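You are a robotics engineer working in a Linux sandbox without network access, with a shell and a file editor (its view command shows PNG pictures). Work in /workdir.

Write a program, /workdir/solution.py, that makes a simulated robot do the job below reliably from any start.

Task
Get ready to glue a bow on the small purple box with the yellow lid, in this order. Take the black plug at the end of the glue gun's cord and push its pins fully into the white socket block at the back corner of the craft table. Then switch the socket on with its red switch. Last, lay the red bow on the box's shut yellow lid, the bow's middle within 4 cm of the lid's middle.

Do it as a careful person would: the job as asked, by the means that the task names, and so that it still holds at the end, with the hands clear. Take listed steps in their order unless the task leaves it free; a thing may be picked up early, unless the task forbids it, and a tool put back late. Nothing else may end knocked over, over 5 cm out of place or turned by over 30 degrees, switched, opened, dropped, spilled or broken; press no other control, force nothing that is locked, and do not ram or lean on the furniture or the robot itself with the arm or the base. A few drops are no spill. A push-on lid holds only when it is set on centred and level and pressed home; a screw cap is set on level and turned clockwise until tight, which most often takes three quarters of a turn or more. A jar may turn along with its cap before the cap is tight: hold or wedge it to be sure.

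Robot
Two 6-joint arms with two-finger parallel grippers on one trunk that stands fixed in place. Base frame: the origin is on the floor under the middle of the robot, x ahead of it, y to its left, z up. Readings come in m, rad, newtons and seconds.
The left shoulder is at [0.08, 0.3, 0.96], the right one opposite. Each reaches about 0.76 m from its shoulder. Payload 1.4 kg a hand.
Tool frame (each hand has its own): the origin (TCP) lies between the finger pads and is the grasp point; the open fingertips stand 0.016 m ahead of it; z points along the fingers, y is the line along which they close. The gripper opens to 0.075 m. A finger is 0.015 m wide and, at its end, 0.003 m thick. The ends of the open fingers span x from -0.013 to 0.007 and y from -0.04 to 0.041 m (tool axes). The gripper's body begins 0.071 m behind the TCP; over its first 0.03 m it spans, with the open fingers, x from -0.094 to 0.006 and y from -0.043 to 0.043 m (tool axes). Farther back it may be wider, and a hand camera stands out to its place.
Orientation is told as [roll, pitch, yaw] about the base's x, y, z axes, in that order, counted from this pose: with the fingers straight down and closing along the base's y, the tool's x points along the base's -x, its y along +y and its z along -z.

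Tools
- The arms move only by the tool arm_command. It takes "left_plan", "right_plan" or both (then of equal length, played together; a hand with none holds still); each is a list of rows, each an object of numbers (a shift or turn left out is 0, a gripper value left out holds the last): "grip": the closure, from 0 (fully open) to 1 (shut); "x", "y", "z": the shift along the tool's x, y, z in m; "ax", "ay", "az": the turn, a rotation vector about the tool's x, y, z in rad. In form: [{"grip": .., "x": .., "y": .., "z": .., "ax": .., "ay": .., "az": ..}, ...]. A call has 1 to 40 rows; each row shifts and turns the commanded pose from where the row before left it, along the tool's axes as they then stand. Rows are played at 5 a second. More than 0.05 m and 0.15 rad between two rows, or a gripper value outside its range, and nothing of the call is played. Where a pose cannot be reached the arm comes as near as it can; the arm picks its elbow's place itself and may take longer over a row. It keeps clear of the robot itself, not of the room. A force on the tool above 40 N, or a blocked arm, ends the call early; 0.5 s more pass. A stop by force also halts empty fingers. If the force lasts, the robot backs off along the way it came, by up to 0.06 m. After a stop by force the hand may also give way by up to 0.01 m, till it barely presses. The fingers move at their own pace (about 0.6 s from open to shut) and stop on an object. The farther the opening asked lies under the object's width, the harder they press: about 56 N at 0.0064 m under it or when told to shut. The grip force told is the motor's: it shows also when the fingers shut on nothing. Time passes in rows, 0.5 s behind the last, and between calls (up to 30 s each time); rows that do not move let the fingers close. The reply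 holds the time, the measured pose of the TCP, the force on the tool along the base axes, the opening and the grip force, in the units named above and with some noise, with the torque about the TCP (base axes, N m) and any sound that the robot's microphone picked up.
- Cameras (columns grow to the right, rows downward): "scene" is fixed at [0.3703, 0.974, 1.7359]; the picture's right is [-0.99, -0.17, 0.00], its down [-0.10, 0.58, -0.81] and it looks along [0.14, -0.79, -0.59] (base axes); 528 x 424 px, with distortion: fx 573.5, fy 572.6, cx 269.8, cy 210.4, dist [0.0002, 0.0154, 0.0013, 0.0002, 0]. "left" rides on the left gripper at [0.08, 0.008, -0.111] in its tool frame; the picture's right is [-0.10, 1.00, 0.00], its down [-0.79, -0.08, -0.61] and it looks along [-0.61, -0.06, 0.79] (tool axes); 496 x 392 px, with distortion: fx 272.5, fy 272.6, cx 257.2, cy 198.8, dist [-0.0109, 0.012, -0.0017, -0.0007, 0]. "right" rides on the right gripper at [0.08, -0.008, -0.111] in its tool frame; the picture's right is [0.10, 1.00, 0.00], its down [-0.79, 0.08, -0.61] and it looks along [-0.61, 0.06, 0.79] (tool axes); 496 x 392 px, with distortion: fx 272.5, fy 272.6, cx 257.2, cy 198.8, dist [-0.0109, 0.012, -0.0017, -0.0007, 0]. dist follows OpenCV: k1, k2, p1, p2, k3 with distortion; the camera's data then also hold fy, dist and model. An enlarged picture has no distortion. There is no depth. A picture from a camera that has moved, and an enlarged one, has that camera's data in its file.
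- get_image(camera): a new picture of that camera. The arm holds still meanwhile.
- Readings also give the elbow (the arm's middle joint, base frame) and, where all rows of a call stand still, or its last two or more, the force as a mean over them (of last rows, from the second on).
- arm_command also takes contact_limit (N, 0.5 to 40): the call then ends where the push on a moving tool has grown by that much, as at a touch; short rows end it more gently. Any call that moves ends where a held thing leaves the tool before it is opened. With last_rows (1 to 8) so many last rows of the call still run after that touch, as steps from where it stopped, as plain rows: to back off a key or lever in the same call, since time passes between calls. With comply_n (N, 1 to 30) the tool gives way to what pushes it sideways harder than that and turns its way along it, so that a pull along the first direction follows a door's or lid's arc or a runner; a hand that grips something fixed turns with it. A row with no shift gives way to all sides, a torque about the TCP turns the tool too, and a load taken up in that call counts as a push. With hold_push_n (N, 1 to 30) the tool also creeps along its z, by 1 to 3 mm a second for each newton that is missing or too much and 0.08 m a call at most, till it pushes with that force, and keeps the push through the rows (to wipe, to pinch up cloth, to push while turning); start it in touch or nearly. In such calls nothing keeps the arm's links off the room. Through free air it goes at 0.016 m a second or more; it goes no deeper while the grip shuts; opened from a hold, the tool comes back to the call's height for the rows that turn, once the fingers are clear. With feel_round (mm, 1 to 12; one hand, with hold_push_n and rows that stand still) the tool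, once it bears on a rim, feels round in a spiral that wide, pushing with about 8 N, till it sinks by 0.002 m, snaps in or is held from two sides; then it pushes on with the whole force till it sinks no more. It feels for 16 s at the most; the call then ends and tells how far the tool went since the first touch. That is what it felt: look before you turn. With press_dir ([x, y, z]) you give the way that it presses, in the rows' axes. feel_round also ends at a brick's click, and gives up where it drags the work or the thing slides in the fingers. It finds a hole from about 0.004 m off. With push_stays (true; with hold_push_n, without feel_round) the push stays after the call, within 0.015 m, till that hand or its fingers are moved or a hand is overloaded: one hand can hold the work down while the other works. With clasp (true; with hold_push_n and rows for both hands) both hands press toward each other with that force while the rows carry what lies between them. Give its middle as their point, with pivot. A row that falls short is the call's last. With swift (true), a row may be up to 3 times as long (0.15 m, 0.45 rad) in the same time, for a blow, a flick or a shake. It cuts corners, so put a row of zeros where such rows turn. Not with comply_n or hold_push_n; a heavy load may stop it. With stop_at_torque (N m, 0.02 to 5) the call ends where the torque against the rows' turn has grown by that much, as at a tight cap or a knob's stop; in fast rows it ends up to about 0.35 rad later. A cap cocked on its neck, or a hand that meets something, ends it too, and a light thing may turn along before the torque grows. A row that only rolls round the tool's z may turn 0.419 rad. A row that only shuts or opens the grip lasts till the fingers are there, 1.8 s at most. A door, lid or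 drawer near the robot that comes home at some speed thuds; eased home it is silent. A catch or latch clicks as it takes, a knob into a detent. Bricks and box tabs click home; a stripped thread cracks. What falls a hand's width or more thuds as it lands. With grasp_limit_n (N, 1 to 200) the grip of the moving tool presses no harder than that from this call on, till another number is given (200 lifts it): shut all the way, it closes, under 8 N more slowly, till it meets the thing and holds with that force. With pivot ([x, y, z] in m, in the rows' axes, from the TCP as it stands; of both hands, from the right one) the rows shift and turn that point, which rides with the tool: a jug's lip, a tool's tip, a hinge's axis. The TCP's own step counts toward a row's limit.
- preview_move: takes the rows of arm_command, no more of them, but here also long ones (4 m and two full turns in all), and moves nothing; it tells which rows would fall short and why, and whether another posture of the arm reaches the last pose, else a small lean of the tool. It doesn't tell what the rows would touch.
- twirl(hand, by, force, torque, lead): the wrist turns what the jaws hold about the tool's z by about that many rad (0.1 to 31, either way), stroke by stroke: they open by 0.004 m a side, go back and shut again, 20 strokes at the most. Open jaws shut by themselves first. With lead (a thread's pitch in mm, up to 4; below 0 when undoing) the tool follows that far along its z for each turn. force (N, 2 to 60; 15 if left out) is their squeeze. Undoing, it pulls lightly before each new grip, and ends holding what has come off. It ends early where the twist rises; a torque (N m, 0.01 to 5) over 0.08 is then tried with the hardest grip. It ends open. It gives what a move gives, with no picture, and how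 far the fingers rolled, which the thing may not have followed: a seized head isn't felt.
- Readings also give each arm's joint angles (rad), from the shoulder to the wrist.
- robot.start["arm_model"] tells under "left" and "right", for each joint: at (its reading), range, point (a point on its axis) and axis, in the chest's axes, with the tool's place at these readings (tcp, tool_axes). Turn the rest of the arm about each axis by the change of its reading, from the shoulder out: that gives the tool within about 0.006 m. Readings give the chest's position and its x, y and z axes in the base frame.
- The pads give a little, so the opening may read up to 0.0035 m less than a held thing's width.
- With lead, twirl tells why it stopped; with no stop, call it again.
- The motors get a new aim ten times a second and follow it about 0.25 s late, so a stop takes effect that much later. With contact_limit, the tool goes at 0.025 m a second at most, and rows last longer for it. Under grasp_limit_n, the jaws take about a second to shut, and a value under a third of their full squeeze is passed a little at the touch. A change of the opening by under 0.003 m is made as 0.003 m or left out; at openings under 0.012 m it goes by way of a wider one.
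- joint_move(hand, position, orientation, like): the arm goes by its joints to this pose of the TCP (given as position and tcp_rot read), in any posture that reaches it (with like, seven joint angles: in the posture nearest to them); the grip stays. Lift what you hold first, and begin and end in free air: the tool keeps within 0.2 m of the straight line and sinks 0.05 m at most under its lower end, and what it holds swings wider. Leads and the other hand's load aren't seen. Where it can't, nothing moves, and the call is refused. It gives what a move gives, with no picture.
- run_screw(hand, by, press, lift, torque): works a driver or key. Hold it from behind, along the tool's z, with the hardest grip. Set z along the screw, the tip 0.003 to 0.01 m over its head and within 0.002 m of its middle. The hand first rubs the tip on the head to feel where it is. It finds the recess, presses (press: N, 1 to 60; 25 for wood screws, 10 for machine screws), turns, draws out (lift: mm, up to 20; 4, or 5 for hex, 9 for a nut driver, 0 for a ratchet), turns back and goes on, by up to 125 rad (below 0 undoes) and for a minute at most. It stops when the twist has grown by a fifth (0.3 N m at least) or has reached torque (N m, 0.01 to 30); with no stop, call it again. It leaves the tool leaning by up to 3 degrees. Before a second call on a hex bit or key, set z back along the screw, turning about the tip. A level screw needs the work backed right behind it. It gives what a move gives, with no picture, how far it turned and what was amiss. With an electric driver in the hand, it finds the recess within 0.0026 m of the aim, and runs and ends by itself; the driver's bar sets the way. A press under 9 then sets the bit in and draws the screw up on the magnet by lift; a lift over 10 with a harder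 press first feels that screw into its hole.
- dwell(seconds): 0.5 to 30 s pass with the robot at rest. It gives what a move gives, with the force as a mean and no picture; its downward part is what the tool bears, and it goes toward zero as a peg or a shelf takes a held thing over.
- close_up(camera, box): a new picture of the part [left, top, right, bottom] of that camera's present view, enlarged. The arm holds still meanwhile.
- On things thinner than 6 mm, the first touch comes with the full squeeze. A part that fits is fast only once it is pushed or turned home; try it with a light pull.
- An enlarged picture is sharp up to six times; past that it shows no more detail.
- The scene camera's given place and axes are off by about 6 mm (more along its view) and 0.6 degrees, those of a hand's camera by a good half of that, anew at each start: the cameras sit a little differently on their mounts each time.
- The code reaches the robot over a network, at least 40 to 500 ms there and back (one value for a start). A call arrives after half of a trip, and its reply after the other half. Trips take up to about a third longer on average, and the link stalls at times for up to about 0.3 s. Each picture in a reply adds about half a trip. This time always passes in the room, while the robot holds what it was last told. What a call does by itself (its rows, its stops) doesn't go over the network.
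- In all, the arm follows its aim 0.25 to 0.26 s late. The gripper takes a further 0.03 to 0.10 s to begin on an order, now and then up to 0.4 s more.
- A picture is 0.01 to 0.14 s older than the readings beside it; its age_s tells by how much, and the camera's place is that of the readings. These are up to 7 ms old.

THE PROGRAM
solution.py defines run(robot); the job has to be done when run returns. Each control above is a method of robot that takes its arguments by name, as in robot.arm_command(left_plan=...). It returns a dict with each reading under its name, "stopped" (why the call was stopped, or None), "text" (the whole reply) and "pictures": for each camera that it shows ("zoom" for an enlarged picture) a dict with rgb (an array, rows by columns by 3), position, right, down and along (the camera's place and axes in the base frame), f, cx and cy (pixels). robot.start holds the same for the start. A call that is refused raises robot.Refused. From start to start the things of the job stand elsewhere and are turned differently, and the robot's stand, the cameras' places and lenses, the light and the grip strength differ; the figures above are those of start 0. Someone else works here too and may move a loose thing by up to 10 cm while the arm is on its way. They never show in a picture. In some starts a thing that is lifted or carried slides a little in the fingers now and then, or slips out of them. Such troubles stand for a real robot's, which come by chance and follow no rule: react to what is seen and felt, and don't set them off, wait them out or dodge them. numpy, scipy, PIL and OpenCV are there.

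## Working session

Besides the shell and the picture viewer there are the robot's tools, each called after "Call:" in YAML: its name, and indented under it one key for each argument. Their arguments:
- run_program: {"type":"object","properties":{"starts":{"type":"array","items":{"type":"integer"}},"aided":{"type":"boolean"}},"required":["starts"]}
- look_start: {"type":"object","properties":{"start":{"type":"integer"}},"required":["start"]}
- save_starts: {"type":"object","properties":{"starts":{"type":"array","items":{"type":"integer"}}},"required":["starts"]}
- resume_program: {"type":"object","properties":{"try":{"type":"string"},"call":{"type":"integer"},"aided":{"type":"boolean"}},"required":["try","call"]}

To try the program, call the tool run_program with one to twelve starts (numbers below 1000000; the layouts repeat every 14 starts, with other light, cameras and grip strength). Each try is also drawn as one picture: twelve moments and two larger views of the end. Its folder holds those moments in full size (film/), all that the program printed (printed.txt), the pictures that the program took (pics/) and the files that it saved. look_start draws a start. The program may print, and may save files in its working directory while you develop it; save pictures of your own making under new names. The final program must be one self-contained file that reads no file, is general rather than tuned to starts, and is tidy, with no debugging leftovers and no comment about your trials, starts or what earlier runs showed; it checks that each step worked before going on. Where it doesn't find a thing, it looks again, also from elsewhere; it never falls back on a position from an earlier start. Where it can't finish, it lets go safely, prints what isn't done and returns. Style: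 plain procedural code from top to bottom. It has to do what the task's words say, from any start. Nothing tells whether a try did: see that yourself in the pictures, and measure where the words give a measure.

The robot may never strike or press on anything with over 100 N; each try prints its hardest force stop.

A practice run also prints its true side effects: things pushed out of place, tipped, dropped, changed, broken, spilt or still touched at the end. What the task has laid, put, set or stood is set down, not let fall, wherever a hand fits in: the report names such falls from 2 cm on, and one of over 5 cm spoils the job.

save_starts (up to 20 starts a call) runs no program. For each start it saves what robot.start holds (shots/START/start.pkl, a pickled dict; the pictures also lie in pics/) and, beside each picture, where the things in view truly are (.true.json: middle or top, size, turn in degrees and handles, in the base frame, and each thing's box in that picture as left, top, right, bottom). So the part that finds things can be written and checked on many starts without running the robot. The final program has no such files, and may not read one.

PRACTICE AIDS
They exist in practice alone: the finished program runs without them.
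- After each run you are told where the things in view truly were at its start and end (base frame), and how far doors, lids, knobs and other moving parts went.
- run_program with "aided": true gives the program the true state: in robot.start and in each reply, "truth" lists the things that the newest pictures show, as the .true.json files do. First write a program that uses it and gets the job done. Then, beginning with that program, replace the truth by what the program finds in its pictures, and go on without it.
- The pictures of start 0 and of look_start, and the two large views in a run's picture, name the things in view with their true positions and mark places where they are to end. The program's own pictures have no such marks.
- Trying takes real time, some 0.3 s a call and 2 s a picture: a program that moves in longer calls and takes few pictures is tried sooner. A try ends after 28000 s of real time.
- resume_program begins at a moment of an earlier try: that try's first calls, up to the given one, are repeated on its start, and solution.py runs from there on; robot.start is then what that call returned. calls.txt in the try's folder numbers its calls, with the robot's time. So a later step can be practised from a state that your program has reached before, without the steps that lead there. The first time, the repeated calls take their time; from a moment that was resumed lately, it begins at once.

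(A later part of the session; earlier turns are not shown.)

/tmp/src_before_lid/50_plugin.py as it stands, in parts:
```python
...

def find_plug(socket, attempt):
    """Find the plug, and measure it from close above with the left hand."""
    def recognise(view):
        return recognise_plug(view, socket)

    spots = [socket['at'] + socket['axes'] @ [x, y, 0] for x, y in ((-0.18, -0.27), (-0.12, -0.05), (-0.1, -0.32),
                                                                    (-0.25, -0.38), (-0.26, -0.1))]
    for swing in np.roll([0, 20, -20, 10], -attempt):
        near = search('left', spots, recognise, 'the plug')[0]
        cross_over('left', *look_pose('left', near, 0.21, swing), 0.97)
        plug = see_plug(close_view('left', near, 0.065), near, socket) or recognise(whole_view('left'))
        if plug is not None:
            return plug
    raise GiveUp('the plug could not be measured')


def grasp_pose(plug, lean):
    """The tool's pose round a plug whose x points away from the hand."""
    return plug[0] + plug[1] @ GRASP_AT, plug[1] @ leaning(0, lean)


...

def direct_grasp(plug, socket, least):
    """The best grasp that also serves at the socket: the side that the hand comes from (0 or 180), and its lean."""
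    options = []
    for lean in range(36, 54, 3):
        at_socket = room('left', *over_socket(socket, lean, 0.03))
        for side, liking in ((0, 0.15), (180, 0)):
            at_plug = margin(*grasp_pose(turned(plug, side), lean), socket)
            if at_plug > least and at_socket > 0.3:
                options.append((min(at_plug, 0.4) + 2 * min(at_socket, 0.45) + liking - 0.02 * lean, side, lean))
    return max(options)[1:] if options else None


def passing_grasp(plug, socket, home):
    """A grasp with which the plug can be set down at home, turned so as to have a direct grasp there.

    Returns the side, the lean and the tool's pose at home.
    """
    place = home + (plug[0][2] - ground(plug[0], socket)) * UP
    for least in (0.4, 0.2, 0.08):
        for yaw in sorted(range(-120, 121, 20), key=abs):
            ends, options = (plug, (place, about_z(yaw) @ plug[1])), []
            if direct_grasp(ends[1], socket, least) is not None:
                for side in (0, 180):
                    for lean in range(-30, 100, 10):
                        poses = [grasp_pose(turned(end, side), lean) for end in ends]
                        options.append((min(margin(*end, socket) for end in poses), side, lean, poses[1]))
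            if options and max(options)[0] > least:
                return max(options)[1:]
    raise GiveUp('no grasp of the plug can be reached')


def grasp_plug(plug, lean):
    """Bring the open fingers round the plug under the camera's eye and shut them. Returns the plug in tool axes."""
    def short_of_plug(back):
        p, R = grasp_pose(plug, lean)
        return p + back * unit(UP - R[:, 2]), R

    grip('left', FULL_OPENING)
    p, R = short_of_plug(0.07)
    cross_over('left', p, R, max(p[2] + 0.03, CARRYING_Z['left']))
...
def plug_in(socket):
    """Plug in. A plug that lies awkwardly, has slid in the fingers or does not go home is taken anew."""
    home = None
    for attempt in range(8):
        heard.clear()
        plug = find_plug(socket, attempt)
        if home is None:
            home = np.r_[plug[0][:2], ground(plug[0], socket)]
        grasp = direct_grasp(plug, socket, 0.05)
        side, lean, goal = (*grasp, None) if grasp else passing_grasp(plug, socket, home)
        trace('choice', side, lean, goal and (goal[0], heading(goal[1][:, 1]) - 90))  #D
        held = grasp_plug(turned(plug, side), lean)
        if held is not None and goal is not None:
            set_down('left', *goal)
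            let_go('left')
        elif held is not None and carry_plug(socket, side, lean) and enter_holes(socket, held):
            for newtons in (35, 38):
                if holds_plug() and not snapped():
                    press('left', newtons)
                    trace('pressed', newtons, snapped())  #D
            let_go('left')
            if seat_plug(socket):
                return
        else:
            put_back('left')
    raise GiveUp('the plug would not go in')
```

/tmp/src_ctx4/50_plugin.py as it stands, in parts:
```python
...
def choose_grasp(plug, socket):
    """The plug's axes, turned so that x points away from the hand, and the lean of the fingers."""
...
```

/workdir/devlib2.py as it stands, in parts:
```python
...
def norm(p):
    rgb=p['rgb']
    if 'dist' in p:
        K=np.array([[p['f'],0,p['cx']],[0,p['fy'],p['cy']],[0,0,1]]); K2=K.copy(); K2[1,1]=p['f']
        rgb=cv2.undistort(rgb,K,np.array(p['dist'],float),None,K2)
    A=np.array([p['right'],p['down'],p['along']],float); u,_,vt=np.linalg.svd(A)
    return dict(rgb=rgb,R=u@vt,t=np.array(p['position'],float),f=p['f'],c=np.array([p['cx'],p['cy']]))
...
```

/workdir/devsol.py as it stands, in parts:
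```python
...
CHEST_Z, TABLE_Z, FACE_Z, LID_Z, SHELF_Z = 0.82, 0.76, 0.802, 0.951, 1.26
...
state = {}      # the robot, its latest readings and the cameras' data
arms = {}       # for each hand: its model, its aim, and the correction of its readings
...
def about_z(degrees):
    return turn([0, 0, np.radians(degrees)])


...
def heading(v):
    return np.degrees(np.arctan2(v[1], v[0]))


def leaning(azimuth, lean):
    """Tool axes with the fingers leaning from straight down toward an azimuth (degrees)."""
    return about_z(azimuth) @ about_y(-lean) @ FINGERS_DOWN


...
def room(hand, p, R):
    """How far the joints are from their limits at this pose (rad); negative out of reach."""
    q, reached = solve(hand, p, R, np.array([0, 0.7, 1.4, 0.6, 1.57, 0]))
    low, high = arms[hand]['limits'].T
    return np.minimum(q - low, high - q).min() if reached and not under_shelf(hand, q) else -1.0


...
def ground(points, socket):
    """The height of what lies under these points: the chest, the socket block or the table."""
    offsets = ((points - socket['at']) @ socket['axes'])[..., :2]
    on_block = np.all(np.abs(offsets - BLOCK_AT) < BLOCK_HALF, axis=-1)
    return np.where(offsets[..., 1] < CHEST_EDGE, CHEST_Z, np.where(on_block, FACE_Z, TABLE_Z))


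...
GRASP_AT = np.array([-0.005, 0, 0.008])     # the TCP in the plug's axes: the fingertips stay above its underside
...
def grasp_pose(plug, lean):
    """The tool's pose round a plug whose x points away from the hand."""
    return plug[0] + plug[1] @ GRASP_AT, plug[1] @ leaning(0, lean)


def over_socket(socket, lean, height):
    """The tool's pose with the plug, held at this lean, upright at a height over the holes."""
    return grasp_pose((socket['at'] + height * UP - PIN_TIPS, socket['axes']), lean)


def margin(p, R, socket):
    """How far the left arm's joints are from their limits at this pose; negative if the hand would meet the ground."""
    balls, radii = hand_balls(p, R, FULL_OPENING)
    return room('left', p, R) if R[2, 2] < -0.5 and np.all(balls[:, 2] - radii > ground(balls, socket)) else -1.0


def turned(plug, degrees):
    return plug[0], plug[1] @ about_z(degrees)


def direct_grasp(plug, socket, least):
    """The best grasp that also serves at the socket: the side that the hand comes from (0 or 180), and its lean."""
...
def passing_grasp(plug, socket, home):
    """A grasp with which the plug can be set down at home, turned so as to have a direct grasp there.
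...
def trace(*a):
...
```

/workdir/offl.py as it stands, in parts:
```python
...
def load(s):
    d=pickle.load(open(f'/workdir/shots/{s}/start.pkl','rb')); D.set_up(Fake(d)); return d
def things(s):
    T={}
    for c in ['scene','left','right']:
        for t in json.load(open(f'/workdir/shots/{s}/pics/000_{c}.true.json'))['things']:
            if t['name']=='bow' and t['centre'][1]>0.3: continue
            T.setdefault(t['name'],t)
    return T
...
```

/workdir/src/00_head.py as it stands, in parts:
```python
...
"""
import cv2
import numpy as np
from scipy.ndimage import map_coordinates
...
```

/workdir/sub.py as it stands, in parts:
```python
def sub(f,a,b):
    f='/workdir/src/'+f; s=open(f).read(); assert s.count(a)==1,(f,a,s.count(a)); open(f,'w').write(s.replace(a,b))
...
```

```bash
cd /workdir; cat > /tmp/a5.py <<'E'
import numpy as np, offl, devsol as D, time
from devsol import *
D.VERBOSE=False
offl.load(7); T=offl.things(7); state['shelf_x']=T['table socket']['centre'][0]-0.04
socket=dict(at=np.r_[T['table socket']['centre'][:2],FACE_Z],axes=np.eye(3))
print(arms['left']['limits'])
for xy,yaw in (((0.535,0.14),154),((0.54,0.128),159),((0.54,0.128),165),((0.54,0.128),175),((0.55,0.10),165)):
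    plug=(np.r_[xy,0.851],about_z(yaw+90))
    print(xy,yaw,'direct',direct_grasp(plug,socket,0.05))
    for side in (0,180):
        print(side,[round(margin(*grasp_pose(turned(plug,side),lean),socket),2) for lean in range(-30,100,10)])
    t=time.time()
    try: r=passing_grasp(plug,socket,np.r_[0.535,0.14,0.82]); print(r[:2],heading(r[2][1][:,1]))
    except GiveUp as e: print(e)
    print(time.time()-t)
for yaw in range(0,360,20):
    plug=(np.r_[0.535,0.14,0.851],about_z(yaw+90))
    print(yaw,[direct_grasp(plug,socket,l) for l in (0.4,0.2,0.08)])
E
PYTHONPATH=.:$PYTHONPATH python3 /tmp/a5.py; cat runs/036_start301/pics/062_zoom.json; cat src/20_pics.py | sed -n 1,400p | grep -n "def " 
```

```text
[[-2.5431  2.9794]
 [-1.4959  2.0195]
 [ 0.45    3.0143]
 [-1.4959  1.4959]
 [ 0.0749  3.0667]
 [-2.0195  2.0195]]
(0.535, 0.14) 154 direct (180, 42)
0 [np.float64(0.22), np.float64(0.22), np.float64(0.2), np.float64(0.16), np.float64(0.09), -1.0, -1.0, -1.0, -1.0, -1.0, -1.0, -1.0, -1.0]
180 [-1.0, -1.0, -1.0, np.float64(0.08), np.float64(0.14), np.float64(0.18), np.float64(0.19), np.float64(0.17), np.float64(0.11), -1.0, -1.0, -1.0, -1.0]
(0, -20) -26.000000000000025
7.880320310592651
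(0.54, 0.128) 159 direct None
0 [-1.0, np.float64(0.0), np.float64(0.04), np.float64(0.05), np.float64(0.03), -1.0, -1.0, -1.0, -1.0, -1.0, -1.0, -1.0, -1.0]
180 [-1.0, -1.0, -1.0, np.float64(0.03), np.float64(0.04), np.float64(0.02), -1.0, -1.0, -1.0, -1.0, -1.0, -1.0, -1.0]
no grasp of the plug can be reached
10.40556788444519
(0.54, 0.128) 165 direct None
0 [-1.0, -1.0, -1.0, -1.0, np.float64(0.05), np.float64(0.07), np.float64(0.06), np.float64(0.01), -1.0, -1.0, -1.0, -1.0, -1.0]
180 [np.float64(0.07), np.float64(0.1), np.float64(0.1), np.float64(0.08), np.float64(0.02), -1.0, -1.0, -1.0, -1.0, -1.0, -1.0, -1.0, -1.0]
(180, -10) -175.0
6.1783246994018555
(0.54, 0.128) 175 direct (0, 45)
0 [-1.0, -1.0, -1.0, -1.0, np.float64(0.09), np.float64(0.21), np.float64(0.28), np.float64(0.33), np.float64(0.36), np.float64(0.35), -1.0, -1.0, -1.0]
180 [np.float64(0.36), np.float64(0.31), np.float64(0.23), np.float64(0.13), -1.0, -1.0, -1.0, -1.0, -1.0, -1.0, -1.0, -1.0, -1.0]
(180, -30) 175.0
3.3840749263763428
(0.55, 0.1) 165 direct None
0 [-1.0, -1.0, -1.0, -1.0, -1.0, -1.0, -1.0, -1.0, -1.0, -1.0, -1.0, -1.0, -1.0]
180 [-1.0, -1.0, -1.0, -1.0, -1.0, -1.0, -1.0, -1.0, -1.0, -1.0, -1.0, -1.0, -1.0]
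no grasp of the plug can be reached
11.18874716758728
0 [(180, 45), (180, 45), (180, 45)]
20 [(180, 45), (180, 45), (180, 45)]
40 [(180, 45), (180, 45), (180, 45)]
60 [(180, 45), (180, 45), (180, 45)]
80 [(180, 45), (180, 45), (180, 45)]
100 [(180, 45), (180, 45), (180, 45)]
120 [(180, 45), (180, 45), (180, 45)]
140 [(180, 45), (180, 45), (180, 45)]
160 [None, None, None]
180 [(0, 45), (0, 45), (0, 45)]
200 [(0, 45), (0, 45), (0, 45)]
220 [(0, 45), (0, 45), (0, 45)]
240 [(0, 45), (0, 45), (0, 45)]
260 [(0, 45), (0, 45), (0, 45)]
280 [(0, 45), (0, 45), (0, 45)]
300 [(0, 45), (0, 45), (0, 45)]
320 [(0, 45), (0, 45), (0, 45)]
340 [None, None, None]
{"position": [0.3946, 0.1376, 0.9945], "right": [0.0997, 0.9947, 0.0261], "down": [0.4738, -0.0705, 0.8778], "along": [0.8749, -0.075, -0.4784], "f": 594.4, "cx": 249.2, "cy": 385.1, "age_s": 0.113}3:def camera_pose(picture):
9:def make_view(picture, camera):
26:def tool_of(view):
32:def moved(view, x):
37:def correct_readings(view, better):
44:def project(view, points):
49:def on_level(view, pixels, z):
55:def sample(image, pixels):
61:def in_picture(view, pixels):
65:def whole_view(camera):
69:def close_view(camera, point, radius):
83:def measure_mount(hand):
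104:def look_pose(hand, point, distance, swing=0):
116:def colour_mask(view, name):
125:def white_of(view):
132:def blobs(view, mask, z, area, cell=0.002, join=0.0, thin=0.0):
157:def around(point, radius):
161:def search(hand, spots, recognise, what):
```

```bash
cd /workdir; nproc; cat > /tmp/a6.py <<'E'
import numpy as np, offl, devsol as D, time, sys
from devsol import *
from multiprocessing import Pool
D.VERBOSE=False
def gp(plug,lean,skew): return plug[0]+plug[1]@GRASP_AT, plug[1]@leaning(skew,lean)
def job(s):
    offl.load(s); T=offl.things(s); state['shelf_x']=T['table socket']['centre'][0]-0.04
    socket=dict(at=np.r_[T['table socket']['centre'][:2],FACE_Z],axes=np.eye(3))
    t=T['glue gun plug']; rng=np.random.default_rng(s)
    leans=[l for l in range(36,54,3) if room('left',*over_socket(socket,l,0.03))>0.3]
    res=[]
    for k in range(40):
        r=0.03 if k<20 else 0.1
        d=rng.normal(size=2); d*=r*np.sqrt(rng.random())/np.linalg.norm(d)
        xy=np.array(t['centre'][:2])+d
        plug=(np.r_[xy,ground(np.r_[xy,0],socket)+0.031],about_z(t['yaw']+90+rng.uniform(-25,25)))
        row=[]
        for skews in ((0,),(0,10,-10),(0,10,-10,20,-20)):
            row.append(any(margin(*gp(turned(plug,side),l,sk),socket)>0.08 for sk in skews for side in (0,180) for l in leans))
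        for skews in ((0,),(0,20,-20)):
            row.append(row[0] or any(margin(*gp(turned(plug,side),l,sk),socket)>0.08 for sk in skews for side in (0,180) for l in range(-30,70,15)))
        res.append(row)
    res=np.array(res)
    return s,np.round(t['centre'],3),t['yaw'],np.round(socket['at'][:2],2),leans[:1],res[:20].mean(0),res[20:].mean(0)
with Pool(4) as P:
    for r in P.map(job,range(14)): print(*r)
E
OMP_NUM_THREADS=1 PYTHONPATH=.:$PYTHONPATH timeout 570 python3 /tmp/a6.py
```

```text
2
0 [0.576 0.032 0.841] -101.0 [0.68 0.35] [39] [1. 1. 1. 1. 1.] [1. 1. 1. 1. 1.]
1 [0.454 0.136 0.841] -95.0 [0.68 0.35] [39] [1. 1. 1. 1. 1.] [1. 1. 1. 1. 1.]
2 [0.391 0.03  0.841] -28.0 [0.63 0.35] [36] [1. 1. 1. 1. 1.] [0.95 1.   1.   0.95 1.  ]
3 [0.435 0.149 0.841] -28.0 [0.63 0.35] [36] [1. 1. 1. 1. 1.] [0.9 0.9 0.9 0.9 0.9]
4 [0.479 0.118 0.841] 74.0 [0.68 0.4 ] [42] [1. 1. 1. 1. 1.] [1. 1. 1. 1. 1.]
5 [0.445 0.138 0.841] 163.0 [0.63 0.35] [36] [1. 1. 1. 1. 1.] [0.95 1.   1.   1.   1.  ]
6 [0.431 0.054 0.841] -124.0 [0.58 0.35] [36] [1. 1. 1. 1. 1.] [1. 1. 1. 1. 1.]
7 [0.535 0.14  0.841] 154.0 [0.68 0.4 ] [42] [0.85 1.   1.   0.85 1.  ] [0.55 0.7  0.9  0.6  0.9 ]
8 [0.424 0.13  0.841] -133.0 [0.68 0.35] [39] [1. 1. 1. 1. 1.] [0.95 0.95 0.95 0.95 0.95]
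9 [0.425 0.114 0.841] 54.0 [0.63 0.35] [36] [1. 1. 1. 1. 1.] [1. 1. 1. 1. 1.]
10 [0.523 0.078 0.841] -108.0 [0.58 0.4 ] [36] [1. 1. 1. 1. 1.] [1. 1. 1. 1. 1.]
11 [0.537 0.111 0.841] 43.0 [0.63 0.35] [36] [1. 1. 1. 1. 1.] [1. 1. 1. 1. 1.]
12 [0.49  0.012 0.841] -162.0 [0.63 0.35] [36] [1. 1. 1. 1. 1.] [1. 1. 1. 1. 1.]
13 [0.462 0.134 0.841] -22.0 [0.58 0.4 ] [36] [1. 1. 1. 1. 1.] [0.95 1.   1.   1.   1.  ]
```

```bash
cd /workdir; cp -r src src_v2; cat sub.py; cat > /tmp/e1.py <<'E'
from sub import sub
f='50_plugin.py'
sub(f,'''def grasp_pose(plug, lean):
    """The tool's pose round a plug whose x points away from the hand."""
    return plug[0] + plug[1] @ GRASP_AT, plug[1] @ leaning(0, lean)
''','''def grasp_pose(plug, lean, skew=0):
    """The tool's pose round a plug whose x points away from the hand. The shutting fingers turn it by the skew."""
    return plug[0] + plug[1] @ about_z(skew) @ GRASP_AT, plug[1] @ leaning(skew, lean)
''')
sub(f,'''def direct_grasp(plug, socket, least):
    """The best grasp that also serves at the socket: the side that the hand comes from (0 or 180), and its lean."""
    options = []
    for lean in range(36, 54, 3):
        at_socket = room('left', *over_socket(socket, lean, 0.03))
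        for side, liking in ((0, 0.15), (180, 0)):
            at_plug = margin(*grasp_pose(turned(plug, side), lean), socket)
            if at_plug > least and at_socket > 0.3:
                options.append((min(at_plug, 0.4) + 2 * min(at_socket, 0.45) + liking - 0.02 * lean, side, lean))
    return max(options)[1:] if options else None
''','''def direct_grasp(plug, socket, least, skew=0):
    """The best grasp that also serves at the socket: the side that the hand comes from (0 or 180), its lean and skew."""
    options = []
    for lean in range(36, 54, 3):
        at_socket = room('left', *over_socket(socket, lean, 0.03))
        for (side, liking), twist in product(((0, 0.15), (180, 0)), {skew, -skew}):
            at_plug = margin(*grasp_pose(turned(plug, side), lean, twist), socket)
            if at_plug > least and at_socket > 0.3:
                merit = min(at_plug, 0.4) + 2 * min(at_socket, 0.45) + liking - 0.02 * lean
                options.append((merit, side, lean, twist))
    return max(options)[1:] if options else None
''')
sub(f,'''    Returns the side, the lean and the tool's pose at home.
''','''    Returns the grasp and the tool's pose at home.
''')
sub(f,'''options.append((min(margin(*end, socket) for end in poses), side, lean, poses[1]))''','''options.append((min(margin(*end, socket) for end in poses), (side, lean, 0), poses[1]))''')
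sub(f,'''def grasp_plug(plug, lean):''','''def choose_grasp(plug, socket, home):
    """A direct grasp, as little skewed as can be, or else a passing one. Returns it, and where to set the plug down."""
    for skew in FORCED:  #D
        return direct_grasp(plug, socket, 0.1, skew), None  #D
    for least, skew in ((0.1, 0), (0.1, 10), (0.05, 0), (0.05, 10), (0.05, 20), (0.05, 30)):
        grasp = direct_grasp(plug, socket, least, skew)
        if grasp is not None:
            return grasp, None
    return passing_grasp(plug, socket, home)


def grasp_plug(plug, lean, skew):''')
sub(f,'''        p, R = grasp_pose(plug, lean)
        return p + back''','''        p, R = grasp_pose(plug, lean, skew)
        return p + back''')
sub(f,'''        p, R = grasp_pose(plug, lean)
        error =''','''        p, R = grasp_pose(plug, lean, skew)
        error =''')
sub(f,'''        grasp = direct_grasp(plug, socket, 0.05)
        side, lean, goal = (*grasp, None) if grasp else passing_grasp(plug, socket, home)
        trace('choice', side, lean, goal''','''        (side, lean, skew), goal = choose_grasp(plug, socket, home)
        trace('choice', side, lean, skew, goal''')
sub(f,'''grasp_plug(turned(plug, side), lean)''','''grasp_plug(turned(plug, side), lean, skew)''')
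sub(f,'''def find_plug(socket, attempt):''','''FORCED = [30]  #D
def find_plug(socket, attempt):''')
sub('00_head.py','''import cv2
''','''from itertools import product

import cv2
''')
E
PYTHONPATH=.:$PYTHONPATH python3 /tmp/e1.py; python3 build.py; cat summ.py | head -50; cat build.py
```

```text
def sub(f,a,b):
    f='/workdir/src/'+f; s=open(f).read(); assert s.count(a)==1,(f,a,s.count(a)); open(f,'w').write(s.replace(a,b))
def between(f,a,b,new):
    f='/workdir/src/'+f; s=open(f).read(); i=s.index(a); j=len(s) if b is None else s.index(b,i+1); open(f,'w').write(s[:i]+new+s[j:])
1519 lines
import sys,glob,re
for f in sorted(glob.glob(f'runs/{sys.argv[1]}_*/trace.txt')):
    L=open(f).read().split('\n'); c=lambda k: sum(1 for l in L if re.match(r'#\d+ +'+k,l))
    held=[float(l.split()[2]) for l in L if re.match(r'#\d+ held',l)]
    ch=[' '.join(l.split()[2:4]) for l in L if re.match(r'#\d+ choice',l)]
    laid=[l.split(None,2)[2] for l in L if re.match(r'#\d+ laid',l)]
    print(f[14:-10],'see',c('see_plug'),ch,'gr',c('grasp'),'tips',c('tips'),'held',min(held,default=0),'pr',c('pressed'),'ins',c('in socket'),'rock',c('rocker'),'bg',c('bow grasp'),'be',c('bow error'),'lid',c('lid'),'stops',' '.join(l.split()[0]+l.split()[2][0]+('B' if 'blocked' in l else 'F' if 'force' in l else 'SLIP' if 'left the tool' in l else l[-60:]) for l in L if re.match(r'#\d+ stop',l)),laid[-1:],' '.join(l.split()[0]+l.split("'")[1].replace('heard: ','') for l in L if 'text:' in l))
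import sys,glob
src=''.join(open(f).read() for f in sorted(glob.glob('/workdir/src/[0-9]*.py')))
if len(sys.argv)>1 and sys.argv[1]=='final':
    src=''.join(l for l in src.splitlines(True) if not l.rstrip().endswith('#D'))
else:
    src+=open('/workdir/src/dev.py').read()
    open('/workdir/devsol.py','w').write('OFFLINE=1\n'+src)
compile(src,'solution.py','exec')
open('/workdir/solution.py','w').write(src)
print(len(src.splitlines()),'lines')
```

Call:
run_program:
  starts: [313,314,315,316]

```text
start 313: the program ran to its end; ended at 279 s after 209 calls; force stops 0; side effects: none; picture: runs/037_start313/film.png
truly, at the start (base frame, m): glue gun plug middle [0.445, 0.138, 0.841], turned 163.0 degrees; table socket middle [0.63, 0.35, 0.791], turned -90.0 degrees; socket switch middle [0.63, 0.282, 0.803], turned to -11.0 degrees (shut -11.0, open 11.0); bow middle [0.51, -0.214, 0.825], turned 48.0 degrees; keepsake box middle [0.438, -0.476, 0.882], turned -108.0 degrees; ink pad middle [0.365, -0.2, 0.827], turned -93.0 degrees; stick-on gem middle [0.495, -0.13, 0.825], turned -90.0 degrees; dial middle [0.67, -0.23, 0.868], turned to 0.0 degrees (shut 0.0, open 355.0); glue gun cord middle [0.27, 0.37, 0.769]; kitchen timer middle [0.67, -0.23, 0.837], turned -90.0 degrees; keepsake box drawer middle [0.421, -0.47, 0.842], slid to 0.0 (shut 0.0, open 0.095); backing card middle [0.495, -0.107, 0.82], turned -90.0 degrees; hot glue stick middle [0.49, 0.47, 0.867], slid to 0.0 (shut 0.0, open 0.049); keepsake box lid middle [0.434, -0.475, 0.948], turned to -0.0 degrees (shut 0.0, open 110.0); top craft chest drawer middle [0.452, -0.18, 0.697], slid to 0.0 (shut 0.0, open 0.353); sponge middle [0.62, -0.12, 0.836]
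truly, at the end (base frame, m): glue gun plug middle [0.63, 0.35, 0.805], turned -90.0 degrees; table socket middle [0.63, 0.35, 0.791], turned -90.0 degrees; socket switch middle [0.63, 0.282, 0.803], turned to 11.0 degrees (shut -11.0, open 11.0); bow middle [0.426, -0.477, 0.956], turned -62.0 degrees; keepsake box middle [0.436, -0.478, 0.882], turned -108.0 degrees; keepsake box lid middle [0.432, -0.477, 0.948], turned to -0.0 degrees (shut 0.0, open 110.0); keepsake box drawer middle [0.419, -0.472, 0.842], slid to 0.0 (shut 0.0, open 0.095); hot glue stick middle [0.49, 0.47, 0.867], slid to 0.0 (shut 0.0, open 0.049); ink pad middle [0.365, -0.2, 0.827], turned -93.0 degrees; glue gun cord middle [0.294, 0.384, 0.765]; glue gun middle [0.49, 0.554, 0.815], turned 90.0 degrees; rubber stamp middle [0.37, -0.1, 0.851], turned -82.0 degrees; stick-on gem middle [0.495, -0.13, 0.825], turned -90.0 degrees; backing card middle [0.495, -0.107, 0.82], turned -90.0 degrees; stick-on gem middle [0.495, -0.085, 0.825], turned -90.0 degrees; dial middle [0.67, -0.23, 0.868], turned to 0.0 degrees (shut 0.0, open 355.0)
truly, parts that move: socket switch turns from -11 (shut) to 11 (open) degrees: -11 at the start, -11 to 11 on the way, 11 at the end; dial turns from 0 (shut) to 355 (open) degrees: 0 at the start, 0 to 0 on the way, 0 at the end; keepsake box drawer slides from 0 (shut) to 95 (open) mm: 0 at the start, 0 to 0 on the way, 0 at the end; hot glue stick slides from 0 (shut) to 49 (open) mm: 0 at the start, 0 to 0 on the way, 0 at the end; keepsake box lid turns from 0 (shut) to 110 (open) degrees: -0 at the start, -0 to -0 on the way, -0 at the end; top craft chest drawer slides from 0 (shut) to 353 (open) mm: 0 at the start, 0 to 0 on the way, 0 at the end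; small spray bottle trigger turns from 0 (shut) to 20 (open) degrees: -0 at the start, -0 to -0 on the way, -0 at the end
All done.

start 314: the program ran to its end; ended at 177 s after 158 calls; force stops 0; side effects: none; picture: runs/037_start314/film.png
truly, at the start (base frame, m): glue gun plug middle [0.431, 0.054, 0.841], turned -124.0 degrees; table socket middle [0.58, 0.35, 0.791], turned -90.0 degrees; socket switch middle [0.58, 0.282, 0.803], turned to -11.0 degrees (shut -11.0, open 11.0); bow middle [0.397, -0.238, 0.825], turned 121.0 degrees; keepsake box middle [0.411, -0.443, 0.882], turned 170.0 degrees; keepsake box drawer middle [0.414, -0.425, 0.842], slid to 0.0 (shut 0.0, open 0.095); ink pad middle [0.315, -0.2, 0.827], turned -93.0 degrees; keepsake box lid middle [0.412, -0.439, 0.948], turned to -0.0 degrees (shut 0.0, open 110.0); hot glue stick middle [0.44, 0.47, 0.867], slid to 0.0 (shut 0.0, open 0.049); stick-on gem middle [0.445, -0.13, 0.825], turned -90.0 degrees; backing card middle [0.445, -0.107, 0.82], turned -90.0 degrees; top craft chest drawer middle [0.402, -0.18, 0.697], slid to 0.0 (shut 0.0, open 0.353); glue gun cord middle [0.217, 0.35, 0.776]; stick-on gem middle [0.445, -0.085, 0.825], turned -90.0 degrees; dial middle [0.62, -0.23, 0.868], turned to 0.0 degrees (shut 0.0, open 355.0); kitchen timer middle [0.62, -0.23, 0.837], turned -90.0 degrees
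truly, at the end (base frame, m): glue gun plug middle [0.58, 0.35, 0.805], turned -90.0 degrees; table socket middle [0.58, 0.35, 0.791], turned -90.0 degrees; socket switch middle [0.58, 0.282, 0.803], turned to 11.0 degrees (shut -11.0, open 11.0); bow middle [0.408, -0.443, 0.956], turned 155.0 degrees; keepsake box middle [0.41, -0.445, 0.882], turned 171.0 degrees; keepsake box lid middle [0.41, -0.442, 0.948], turned to -0.0 degrees (shut 0.0, open 110.0); keepsake box drawer middle [0.413, -0.428, 0.842], slid to 0.0 (shut 0.0, open 0.095); hot glue stick middle [0.44, 0.47, 0.867], slid to 0.0 (shut 0.0, open 0.049); ink pad middle [0.315, -0.2, 0.827], turned -93.0 degrees; glue gun cord middle [0.256, 0.415, 0.768]; glue gun middle [0.44, 0.554, 0.815], turned 90.0 degrees; rubber stamp middle [0.32, -0.1, 0.851], turned -82.0 degrees; stick-on gem middle [0.445, -0.13, 0.825], turned -90.0 degrees; backing card middle [0.445, -0.107, 0.82], turned -90.0 degrees; dial middle [0.62, -0.23, 0.868], turned to 0.0 degrees (shut 0.0, open 355.0); stick-on gem middle [0.445, -0.085, 0.825], turned -90.0 degrees
truly, parts that move: socket switch turns from -11 (shut) to 11 (open) degrees: -11 at the start, -11 to 11 on the way, 11 at the end; keepsake box drawer slides from 0 (shut) to 95 (open) mm: 0 at the start, 0 to 0 on the way, 0 at the end; keepsake box lid turns from 0 (shut) to 110 (open) degrees: -0 at the start, -0 to -0 on the way, -0 at the end; hot glue stick slides from 0 (shut) to 49 (open) mm: 0 at the start, 0 to 0 on the way, 0 at the end; top craft chest drawer slides from 0 (shut) to 353 (open) mm: 0 at the start, 0 to 0 on the way, 0 at the end; dial turns from 0 (shut) to 355 (open) degrees: 0 at the start, 0 to 0 on the way, 0 at the end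; small spray bottle trigger turns from 0 (shut) to 20 (open) degrees: -0 at the start, -0 to -0 on the way, -0 at the end
All done.

start 315: the program ran to its end; ended at 234 s after 187 calls; force stops 0; side effects: none; picture: runs/037_start315/film.png
truly, at the start (base frame, m): glue gun plug middle [0.535, 0.14, 0.841], turned 154.0 degrees; table socket middle [0.68, 0.4, 0.791], turned -90.0 degrees; socket switch middle [0.68, 0.332, 0.803], turned to -11.0 degrees (shut -11.0, open 11.0); bow middle [0.426, -0.27, 0.825], turned -45.0 degrees; keepsake box middle [0.624, -0.43, 0.882], turned -82.0 degrees; ink pad middle [0.415, -0.15, 0.827], turned -93.0 degrees; glue gun cord middle [0.335, 0.409, 0.775]; keepsake box drawer middle [0.606, -0.433, 0.842], slid to 0.0 (shut 0.0, open 0.095); rubber stamp middle [0.42, -0.05, 0.851], turned -82.0 degrees; hot glue stick middle [0.54, 0.52, 0.867], slid to 0.0 (shut 0.0, open 0.049); keepsake box lid middle [0.62, -0.431, 0.948], turned to -0.0 degrees (shut 0.0, open 110.0); stick-on gem middle [0.545, -0.08, 0.825], turned -90.0 degrees; top craft chest drawer middle [0.502, -0.13, 0.697], slid to 0.0 (shut 0.0, open 0.353); backing card middle [0.545, -0.057, 0.82], turned -90.0 degrees; stick-on gem middle [0.545, -0.035, 0.825], turned -90.0 degrees; glue gun middle [0.54, 0.604, 0.815], turned 90.0 degrees
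truly, at the end (base frame, m): glue gun plug middle [0.68, 0.4, 0.805], turned -90.0 degrees; table socket middle [0.68, 0.4, 0.791], turned -90.0 degrees; socket switch middle [0.68, 0.332, 0.803], turned to 11.0 degrees (shut -11.0, open 11.0); bow middle [0.62, -0.424, 0.956], turned -39.0 degrees; keepsake box middle [0.627, -0.417, 0.882], turned -82.0 degrees; glue gun cord middle [0.334, 0.43, 0.767]; keepsake box lid middle [0.623, -0.418, 0.948], turned to -0.0 degrees (shut 0.0, open 110.0); ink pad middle [0.415, -0.15, 0.827], turned -93.0 degrees; keepsake box drawer middle [0.608, -0.42, 0.842], slid to 0.0007 (shut 0.0, open 0.095); rubber stamp middle [0.42, -0.05, 0.851], turned -82.0 degrees; stick-on gem middle [0.545, -0.08, 0.825], turned -90.0 degrees; backing card middle [0.545, -0.057, 0.82], turned -90.0 degrees
truly, parts that move: socket switch turns from -11 (shut) to 11 (open) degrees: -11 at the start, -11 to 11 on the way, 11 at the end; keepsake box drawer slides from 0 (shut) to 95 (open) mm: 0 at the start, 0 to 0.7 on the way, 0.7 at the end; hot glue stick slides from 0 (shut) to 49 (open) mm: 0 at the start, 0 to 0 on the way, 0 at the end; keepsake box lid turns from 0 (shut) to 110 (open) degrees: -0 at the start, -0 to -0 on the way, -0 at the end; top craft chest drawer slides from 0 (shut) to 353 (open) mm: 0 at the start, 0 to 0 on the way, 0 at the end; small spray bottle trigger turns from 0 (shut) to 20 (open) degrees: -0 at the start, -0 to -0 on the way, -0 at the end; dial turns from 0 (shut) to 355 (open) degrees: 0 at the start, 0 to 0 on the way, 0 at the end
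All done.

start 316: the program ran to its end; ended at 220 s after 178 calls; force stops 0; side effects: none; picture: runs/037_start316/film.png
truly, at the start (base frame, m): glue gun plug middle [0.424, 0.13, 0.841], turned -133.0 degrees; table socket middle [0.68, 0.35, 0.791], turned -90.0 degrees; socket switch middle [0.68, 0.282, 0.803], turned to -11.0 degrees (shut -11.0, open 11.0); bow middle [0.636, -0.24, 0.825], turned -74.0 degrees; keepsake box middle [0.502, -0.421, 0.882], turned -98.0 degrees; ink pad middle [0.415, -0.2, 0.827], turned -93.0 degrees; glue gun cord middle [0.275, 0.386, 0.772]; keepsake box drawer middle [0.484, -0.419, 0.842], slid to 0.0 (shut 0.0, open 0.095); hot glue stick middle [0.54, 0.47, 0.867], slid to 0.0 (shut 0.0, open 0.049); rubber stamp middle [0.42, -0.1, 0.851], turned -82.0 degrees; keepsake box lid middle [0.498, -0.42, 0.948], turned to -0.0 degrees (shut 0.0, open 110.0); glue gun middle [0.54, 0.554, 0.815], turned 90.0 degrees; glue gun trigger middle [0.54, 0.547, 0.807], turned to -0.0 degrees (shut 0.0, open 24.0); top craft chest drawer middle [0.502, -0.18, 0.697], slid to 0.0 (shut 0.0, open 0.353); stick-on gem middle [0.545, -0.13, 0.825], turned -90.0 degrees; backing card middle [0.545, -0.107, 0.82], turned -90.0 degrees
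truly, at the end (base frame, m): glue gun plug middle [0.68, 0.35, 0.805], turned -90.0 degrees; table socket middle [0.68, 0.35, 0.791], turned -90.0 degrees; socket switch middle [0.68, 0.282, 0.803], turned to 11.0 degrees (shut -11.0, open 11.0); bow middle [0.501, -0.423, 0.956], turned -52.0 degrees; keepsake box middle [0.505, -0.423, 0.882], turned -98.0 degrees; keepsake box lid middle [0.501, -0.422, 0.948], turned to -0.0 degrees (shut 0.0, open 110.0); keepsake box drawer middle [0.487, -0.42, 0.842], slid to 0.0 (shut 0.0, open 0.095); ink pad middle [0.415, -0.2, 0.827], turned -93.0 degrees; glue gun cord middle [0.363, 0.412, 0.767]; rubber stamp middle [0.42, -0.1, 0.851], turned -82.0 degrees; stick-on gem middle [0.545, -0.13, 0.825], turned -90.0 degrees; backing card middle [0.545, -0.107, 0.82], turned -90.0 degrees; stick-on gem middle [0.545, -0.085, 0.825], turned -90.0 degrees; top craft chest drawer middle [0.502, -0.18, 0.697], slid to 0.0 (shut 0.0, open 0.353)
truly, parts that move: socket switch turns from -11 (shut) to 11 (open) degrees: -11 at the start, -11 to 11 on the way, 11 at the end; keepsake box drawer slides from 0 (shut) to 95 (open) mm: 0 at the start, 0 to 0 on the way, 0 at the end; hot glue stick slides from 0 (shut) to 49 (open) mm: 0 at the start, 0 to 0 on the way, 0 at the end; keepsake box lid turns from 0 (shut) to 110 (open) degrees: -0 at the start, -0 to -0 on the way, -0 at the end; glue gun trigger turns from 0 (shut) to 24 (open) degrees: -0 at the start, -0 to -0 on the way, -0 at the end; top craft chest drawer slides from 0 (shut) to 353 (open) mm: 0 at the start, 0 to 0 on the way, 0 at the end; small spray bottle trigger turns from 0 (shut) to 20 (open) degrees: -0 at the start, -0 to -0 on the way, -0 at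 the end; dial turns from 0 (shut) to 355 (open) degrees: 0 at the start, 0 to 0 on the way, 0 at the end
All done.
```

```bash
cd /workdir; python3 summ.py 037; for s in 313 314 315 316; do echo == $s; grep -E "choice|gap|see_plug" runs/037_start$s/trace.txt | cut -c1-200; grep -E "held" runs/037_start$s/trace.txt | head -3| cut -c1-200; done; echo; grep -vE "tips|held" runs/037_start315/trace.txt | tail -45 | cut -c1-220
```

```text
313 see 14 ['0 36', '0 36'] gr 11 tips 14 held 0.53 pr 1 ins 1 rock 2 bg 2 be 4 lid 5 stops #126lB ['[-8.4 0.7 7.0] True'] #126snap #140click
314 see 2 ['0 36'] gr 6 tips 19 held 0.51 pr 1 ins 1 rock 2 bg 1 be 3 lid 4 stops  ['[0.7 0.1 7.0] True'] #83snap #96click
315 see 14 ['0 48', '0 48'] gr 14 tips 15 held 0.55 pr 1 ins 1 rock 2 bg 1 be 3 lid 4 stops #52lSLIP #117lB ['[-7.6 -6.4 7.0] True'] #117snap #131click
316 see 8 ['0 42', '0 42'] gr 11 tips 14 held 0.62 pr 1 ins 1 rock 2 bg 1 be 3 lid 4 stops #113lB ['[-4.0 0.2 7.0] True'] #113snap #126click
== 313
#17 see_plug 3 0.390 [0.720 -0.194 0.768] -186.947 3.454 None
#17 see_plug 5 0.390 [0.720 -0.194 0.768] -186.947 3.454 None
#18 see_plug 4 0.220 [0.527 0.099 0.769] -124.564 -3.673 None
#18 see_plug 12 0.220 [0.527 0.099 0.769] -124.564 -3.673 None
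#19 see_plug 4 0.400 [0.630 0.206 0.708] -300.356 5.804 None
#19 see_plug 12 0.450 [0.641 0.198 0.698] -210.995 45.802 None
#24 see_plug 4 0.950 [0.447 0.142 0.853] -198.207 -2.545 None
#27 see_plug 4 0.930 [0.447 0.142 0.851] -198.400 -2.773 None
#27 choice 0 36 30 None
#43 gap 0.036 57.000
#72 see_plug 4 0.560 [0.621 0.067 0.935] -105.325 -9.898 None
#72 see_plug 12 0.560 [0.621 0.067 0.935] -105.325 -9.898 None
#73 see_plug 4 0.270 [0.434 -0.030 0.894] -188.945 3.825 None
#73 see_plug 12 0.270 [0.434 -0.030 0.894] -188.945 3.825 None
#78 see_plug 4 0.950 [0.441 0.140 0.853] -198.214 -5.403 None
#81 see_plug 4 0.940 [0.440 0.142 0.852] -197.981 -5.124 None
#81 choice 0 36 30 None
#95 gap 0.036 56.700
#185 gap 0.019 14.900
#47 held 0.530 [-8.7 -0.1 15.4] [-0.5 0.2 -1.8] -144.000
#99 held 0.730 [-8.9 -0.3 16.4] [0.5 2.7 -2.5] -144.000
#101 held 0.860 [-8.1 0.3 19.7] [0.336 0.563 -0.143] -141.304
== 314
#21 see_plug 4 0.910 [0.432 0.059 0.855] -121.712 -0.119 None
#24 see_plug 4 0.920 [0.431 0.054 0.854] -121.560 -1.334 None
#24 choice 0 36 30 None
#40 gap 0.036 53.400
#132 gap 0.019 15.300
#44 held 0.820 [-9.8 -0.5 15.9] [-0.5 -0.8 -3.2] -144.000
#46 held 0.660 [-9.6 -0.3 15.4] [-0.4 0.2 -2.7] -144.771
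#48 held 0.590 [-9.5 -0.3 15.4] [-0.4 -0.1 -2.5] -144.571
== 315
#17 see_plug 4 0.430 [0.691 -0.074 0.852] -100.469 0.865 None
#17 see_plug 12 0.430 [0.691 -0.074 0.852] -100.469 0.865 None
#18 see_plug 4 0.340 [0.092 -0.207 0.926] -282.856 -1.663 None
#18 see_plug 12 0.260 [0.196 -0.080 0.919] -348.568 39.969 None
#24 see_plug 4 0.950 [0.536 0.151 0.852] -204.619 2.659 None
#27 see_plug 4 0.950 [0.536 0.146 0.853] -204.472 2.507 None
#27 choice 0 48 30 None
#47 gap 0.049 59.300
#57 see_plug 4 0.660 [0.538 0.120 0.856] -200.228 3.402 None
#57 see_plug 12 0.660 [0.538 0.120 0.856] -200.228 3.402 None
#58 see_plug 4 0.420 [0.613 -0.190 0.773] -7.648 4.193 None
#58 see_plug 12 0.420 [0.613 -0.190 0.773] -7.648 4.193 None
#59 see_plug 4 0.620 [0.537 0.118 0.854] -200.086 3.374 None
#59 see_plug 12 0.620 [0.537 0.118 0.854] -200.086 3.374 None
#65 see_plug 4 0.900 [0.541 0.125 0.852] -198.056 4.422 None
#68 see_plug 4 0.930 [0.540 0.120 0.853] -197.775 4.787 None
#68 choice 0 48 30 None
#84 gap 0.036 59.900
#161 gap 0.018 17.500
#52 stop left stopped in row 2 (left hand): the held thing left the tool; the commanded pose is now the measured one
#88 held 0.660 [-5.0 -0.3 18.2] [-0.7 2.0 -1.9] -132.000
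#90 held 0.770 [-4.7 -0.1 18.6] [-0.3 1.8 -1.4] -129.948
== 316
#17 see_plug 4 0.940 [0.421 0.132 0.861] -133.388 0.590 None
#21 see_plug 4 0.920 [0.427 0.127 0.854] -137.309 -0.647 None
#21 choice 0 42 30 None
#35 gap 0.036 53.700
#58 see_plug 4 0.440 [0.665 -0.064 0.923] -99.665 -1.197 None
#58 see_plug 12 0.440 [0.665 -0.064 0.923] -99.665 -1.197 None
#59 see_plug 4 0.290 [0.264 0.010 0.782] -336.005 -9.566 None
#59 see_plug 11 0.290 [0.264 0.010 0.782] -336.005 -9.566 None
#65 see_plug 4 0.920 [0.449 0.112 0.854] -317.123 -3.453 None
#68 see_plug 4 0.910 [0.451 0.115 0.853] -137.371 3.412 None
#68 choice 0 42 30 None
#84 gap 0.036 53.300
#155 gap 0.018 15.200
#39 held 0.690 [-9.5 -0.4 18.4] [-0.7 2.6 -2.3] -138.000
#88 held 0.810 [-8.0 -0.4 14.9] [-1.7 1.6 -2.7] -138.000
#90 held 0.680 [-8.3 0.2 15.3] [-0.725 -0.411 -0.686] -136.395

#117    text: ['heard: snap']
#117 stop left stopped in row 12 (left hand): the arm was blocked; the commanded pose is now the measured one
#117 pressed 35 True
#122 ring 42 0 [-0.151 0.409 0.009] [-1.6 1.3 0.4]
#122 in socket 0.900 [0.0 0.1 12.0] [-0.4 0.1 12.3] None
#124 rocker [-22.1 26.7 -11.5 10.6] raised 7.301 None
#131    text: ['heard: click']
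#134 rocker [-16.6 17.8 -11.1 10.9] raised -0.999 None
#138 see_lid 0.594 {'at': array([ 0.596, -0.42 ,  0.951]), 'heading': 108} None
#140 see_lid 1.267 {'at': array([ 0.608, -0.42 ,  0.951]), 'heading': 99} None
#140 fit_lid 80 [20.0 20.0 20.0 20.0] [-0.410 -1.131 -0.063] [17.9 -7.6 3.7]
#140 lid {'at': array([ 0.6248, -0.4272,  0.951 ]), 'heading': np.float64(98.93695010036217)} [-0.410 -1.131 0.000] [0.0 0.0 6.3]
#140 see_bow 0 None
#140 laid None False
#142   red [0.424 -0.262 0.827] 0.059 0.022 11.080 134.010
#142 see_bow 1 None
#144   red [0.424 -0.270 0.827] 0.058 0.021 10.600 135.864
#144 see_bow 1 None
#144 bow grasp -44.136 0 15
#148   red [0.425 -0.273 0.827] 0.060 0.021 10.650 135.523
#148 see_bow 1 None
#148 bow error [-0.5 -2.3 -70.4]
#150   red [0.427 -0.274 0.827] 0.061 0.021 11.220 135.359
#150 see_bow 1 None
#150 bow error [1.9 -0.5 -29.3]
#158 down [8.9 5.4 5.2 5.1 5.0 5.0 4.9 4.6]
#159 touched [0.425 -0.274 0.825] [0.427 -0.274 0.827]
#160   red [0.423 -0.272 0.827] 0.059 0.020 10.390 135.473
#160 see_bow 1 None
#160 bow error [-2.3 2.9 -0.0]
#161 gap 0.018 17.500
#164 see_lid 1.128 {'at': array([ 0.616, -0.428,  0.951]), 'heading': 96} None
#164 fit_lid 64 [15.0 20.0 15.0 14.0] [-0.4 -0.4 2.8] [6.7 -6.4 1.8]
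#164 lid {'at': array([ 0.6225, -0.4341,  0.951 ]), 'heading': np.float64(98.84950717689897)} [-0.8 -1.5 0.0] [0.0 0.0 4.1]
#166 see_lid 0.975 {'at': array([ 0.62 , -0.436,  0.951]), 'heading': 96} None
#166 fit_lid 45 [0.0 20.0 10.0 15.0] [0.5 -0.3 2.5] [0.4 8.2 -1.4]
#166 lid {'at': array([ 0.6202, -0.428 ,  0.951 ]), 'heading': np.float64(98.51769588456386)} [-0.3 -1.9 -0.0] [0.0 0.0 2.8]
#180 down [18.8 18.7 16.8 13.7 11.9 4.4 4.0 2.3 1.1 0.7 0.3 0.1 -0.1 -0.3]
#184 see_lid 0.461 {'at': array([ 0.58 , -0.412,  0.951]), 'heading': 93} None
#186 see_lid 1.178 {'at': array([ 0.624, -0.416,  0.951]), 'heading': 96} None
#186 fit_lid 79 [20.0 20.0 20.0 19.0] [-0.1 0.5 2.5] [2.6 -0.8 3.9]
#186 lid {'at': array([ 0.6271, -0.4167,  0.951 ]), 'heading': np.float64(98.54775374380668)} [-0.5 -1.3 -0.0] [0.0 0.0 5.6]
#186   red [0.620 -0.423 0.958] 0.060 0.019 9.790 140.859
#186 see_bow 1 None
#186 laid [-7.6 -6.4 7.0] True
```

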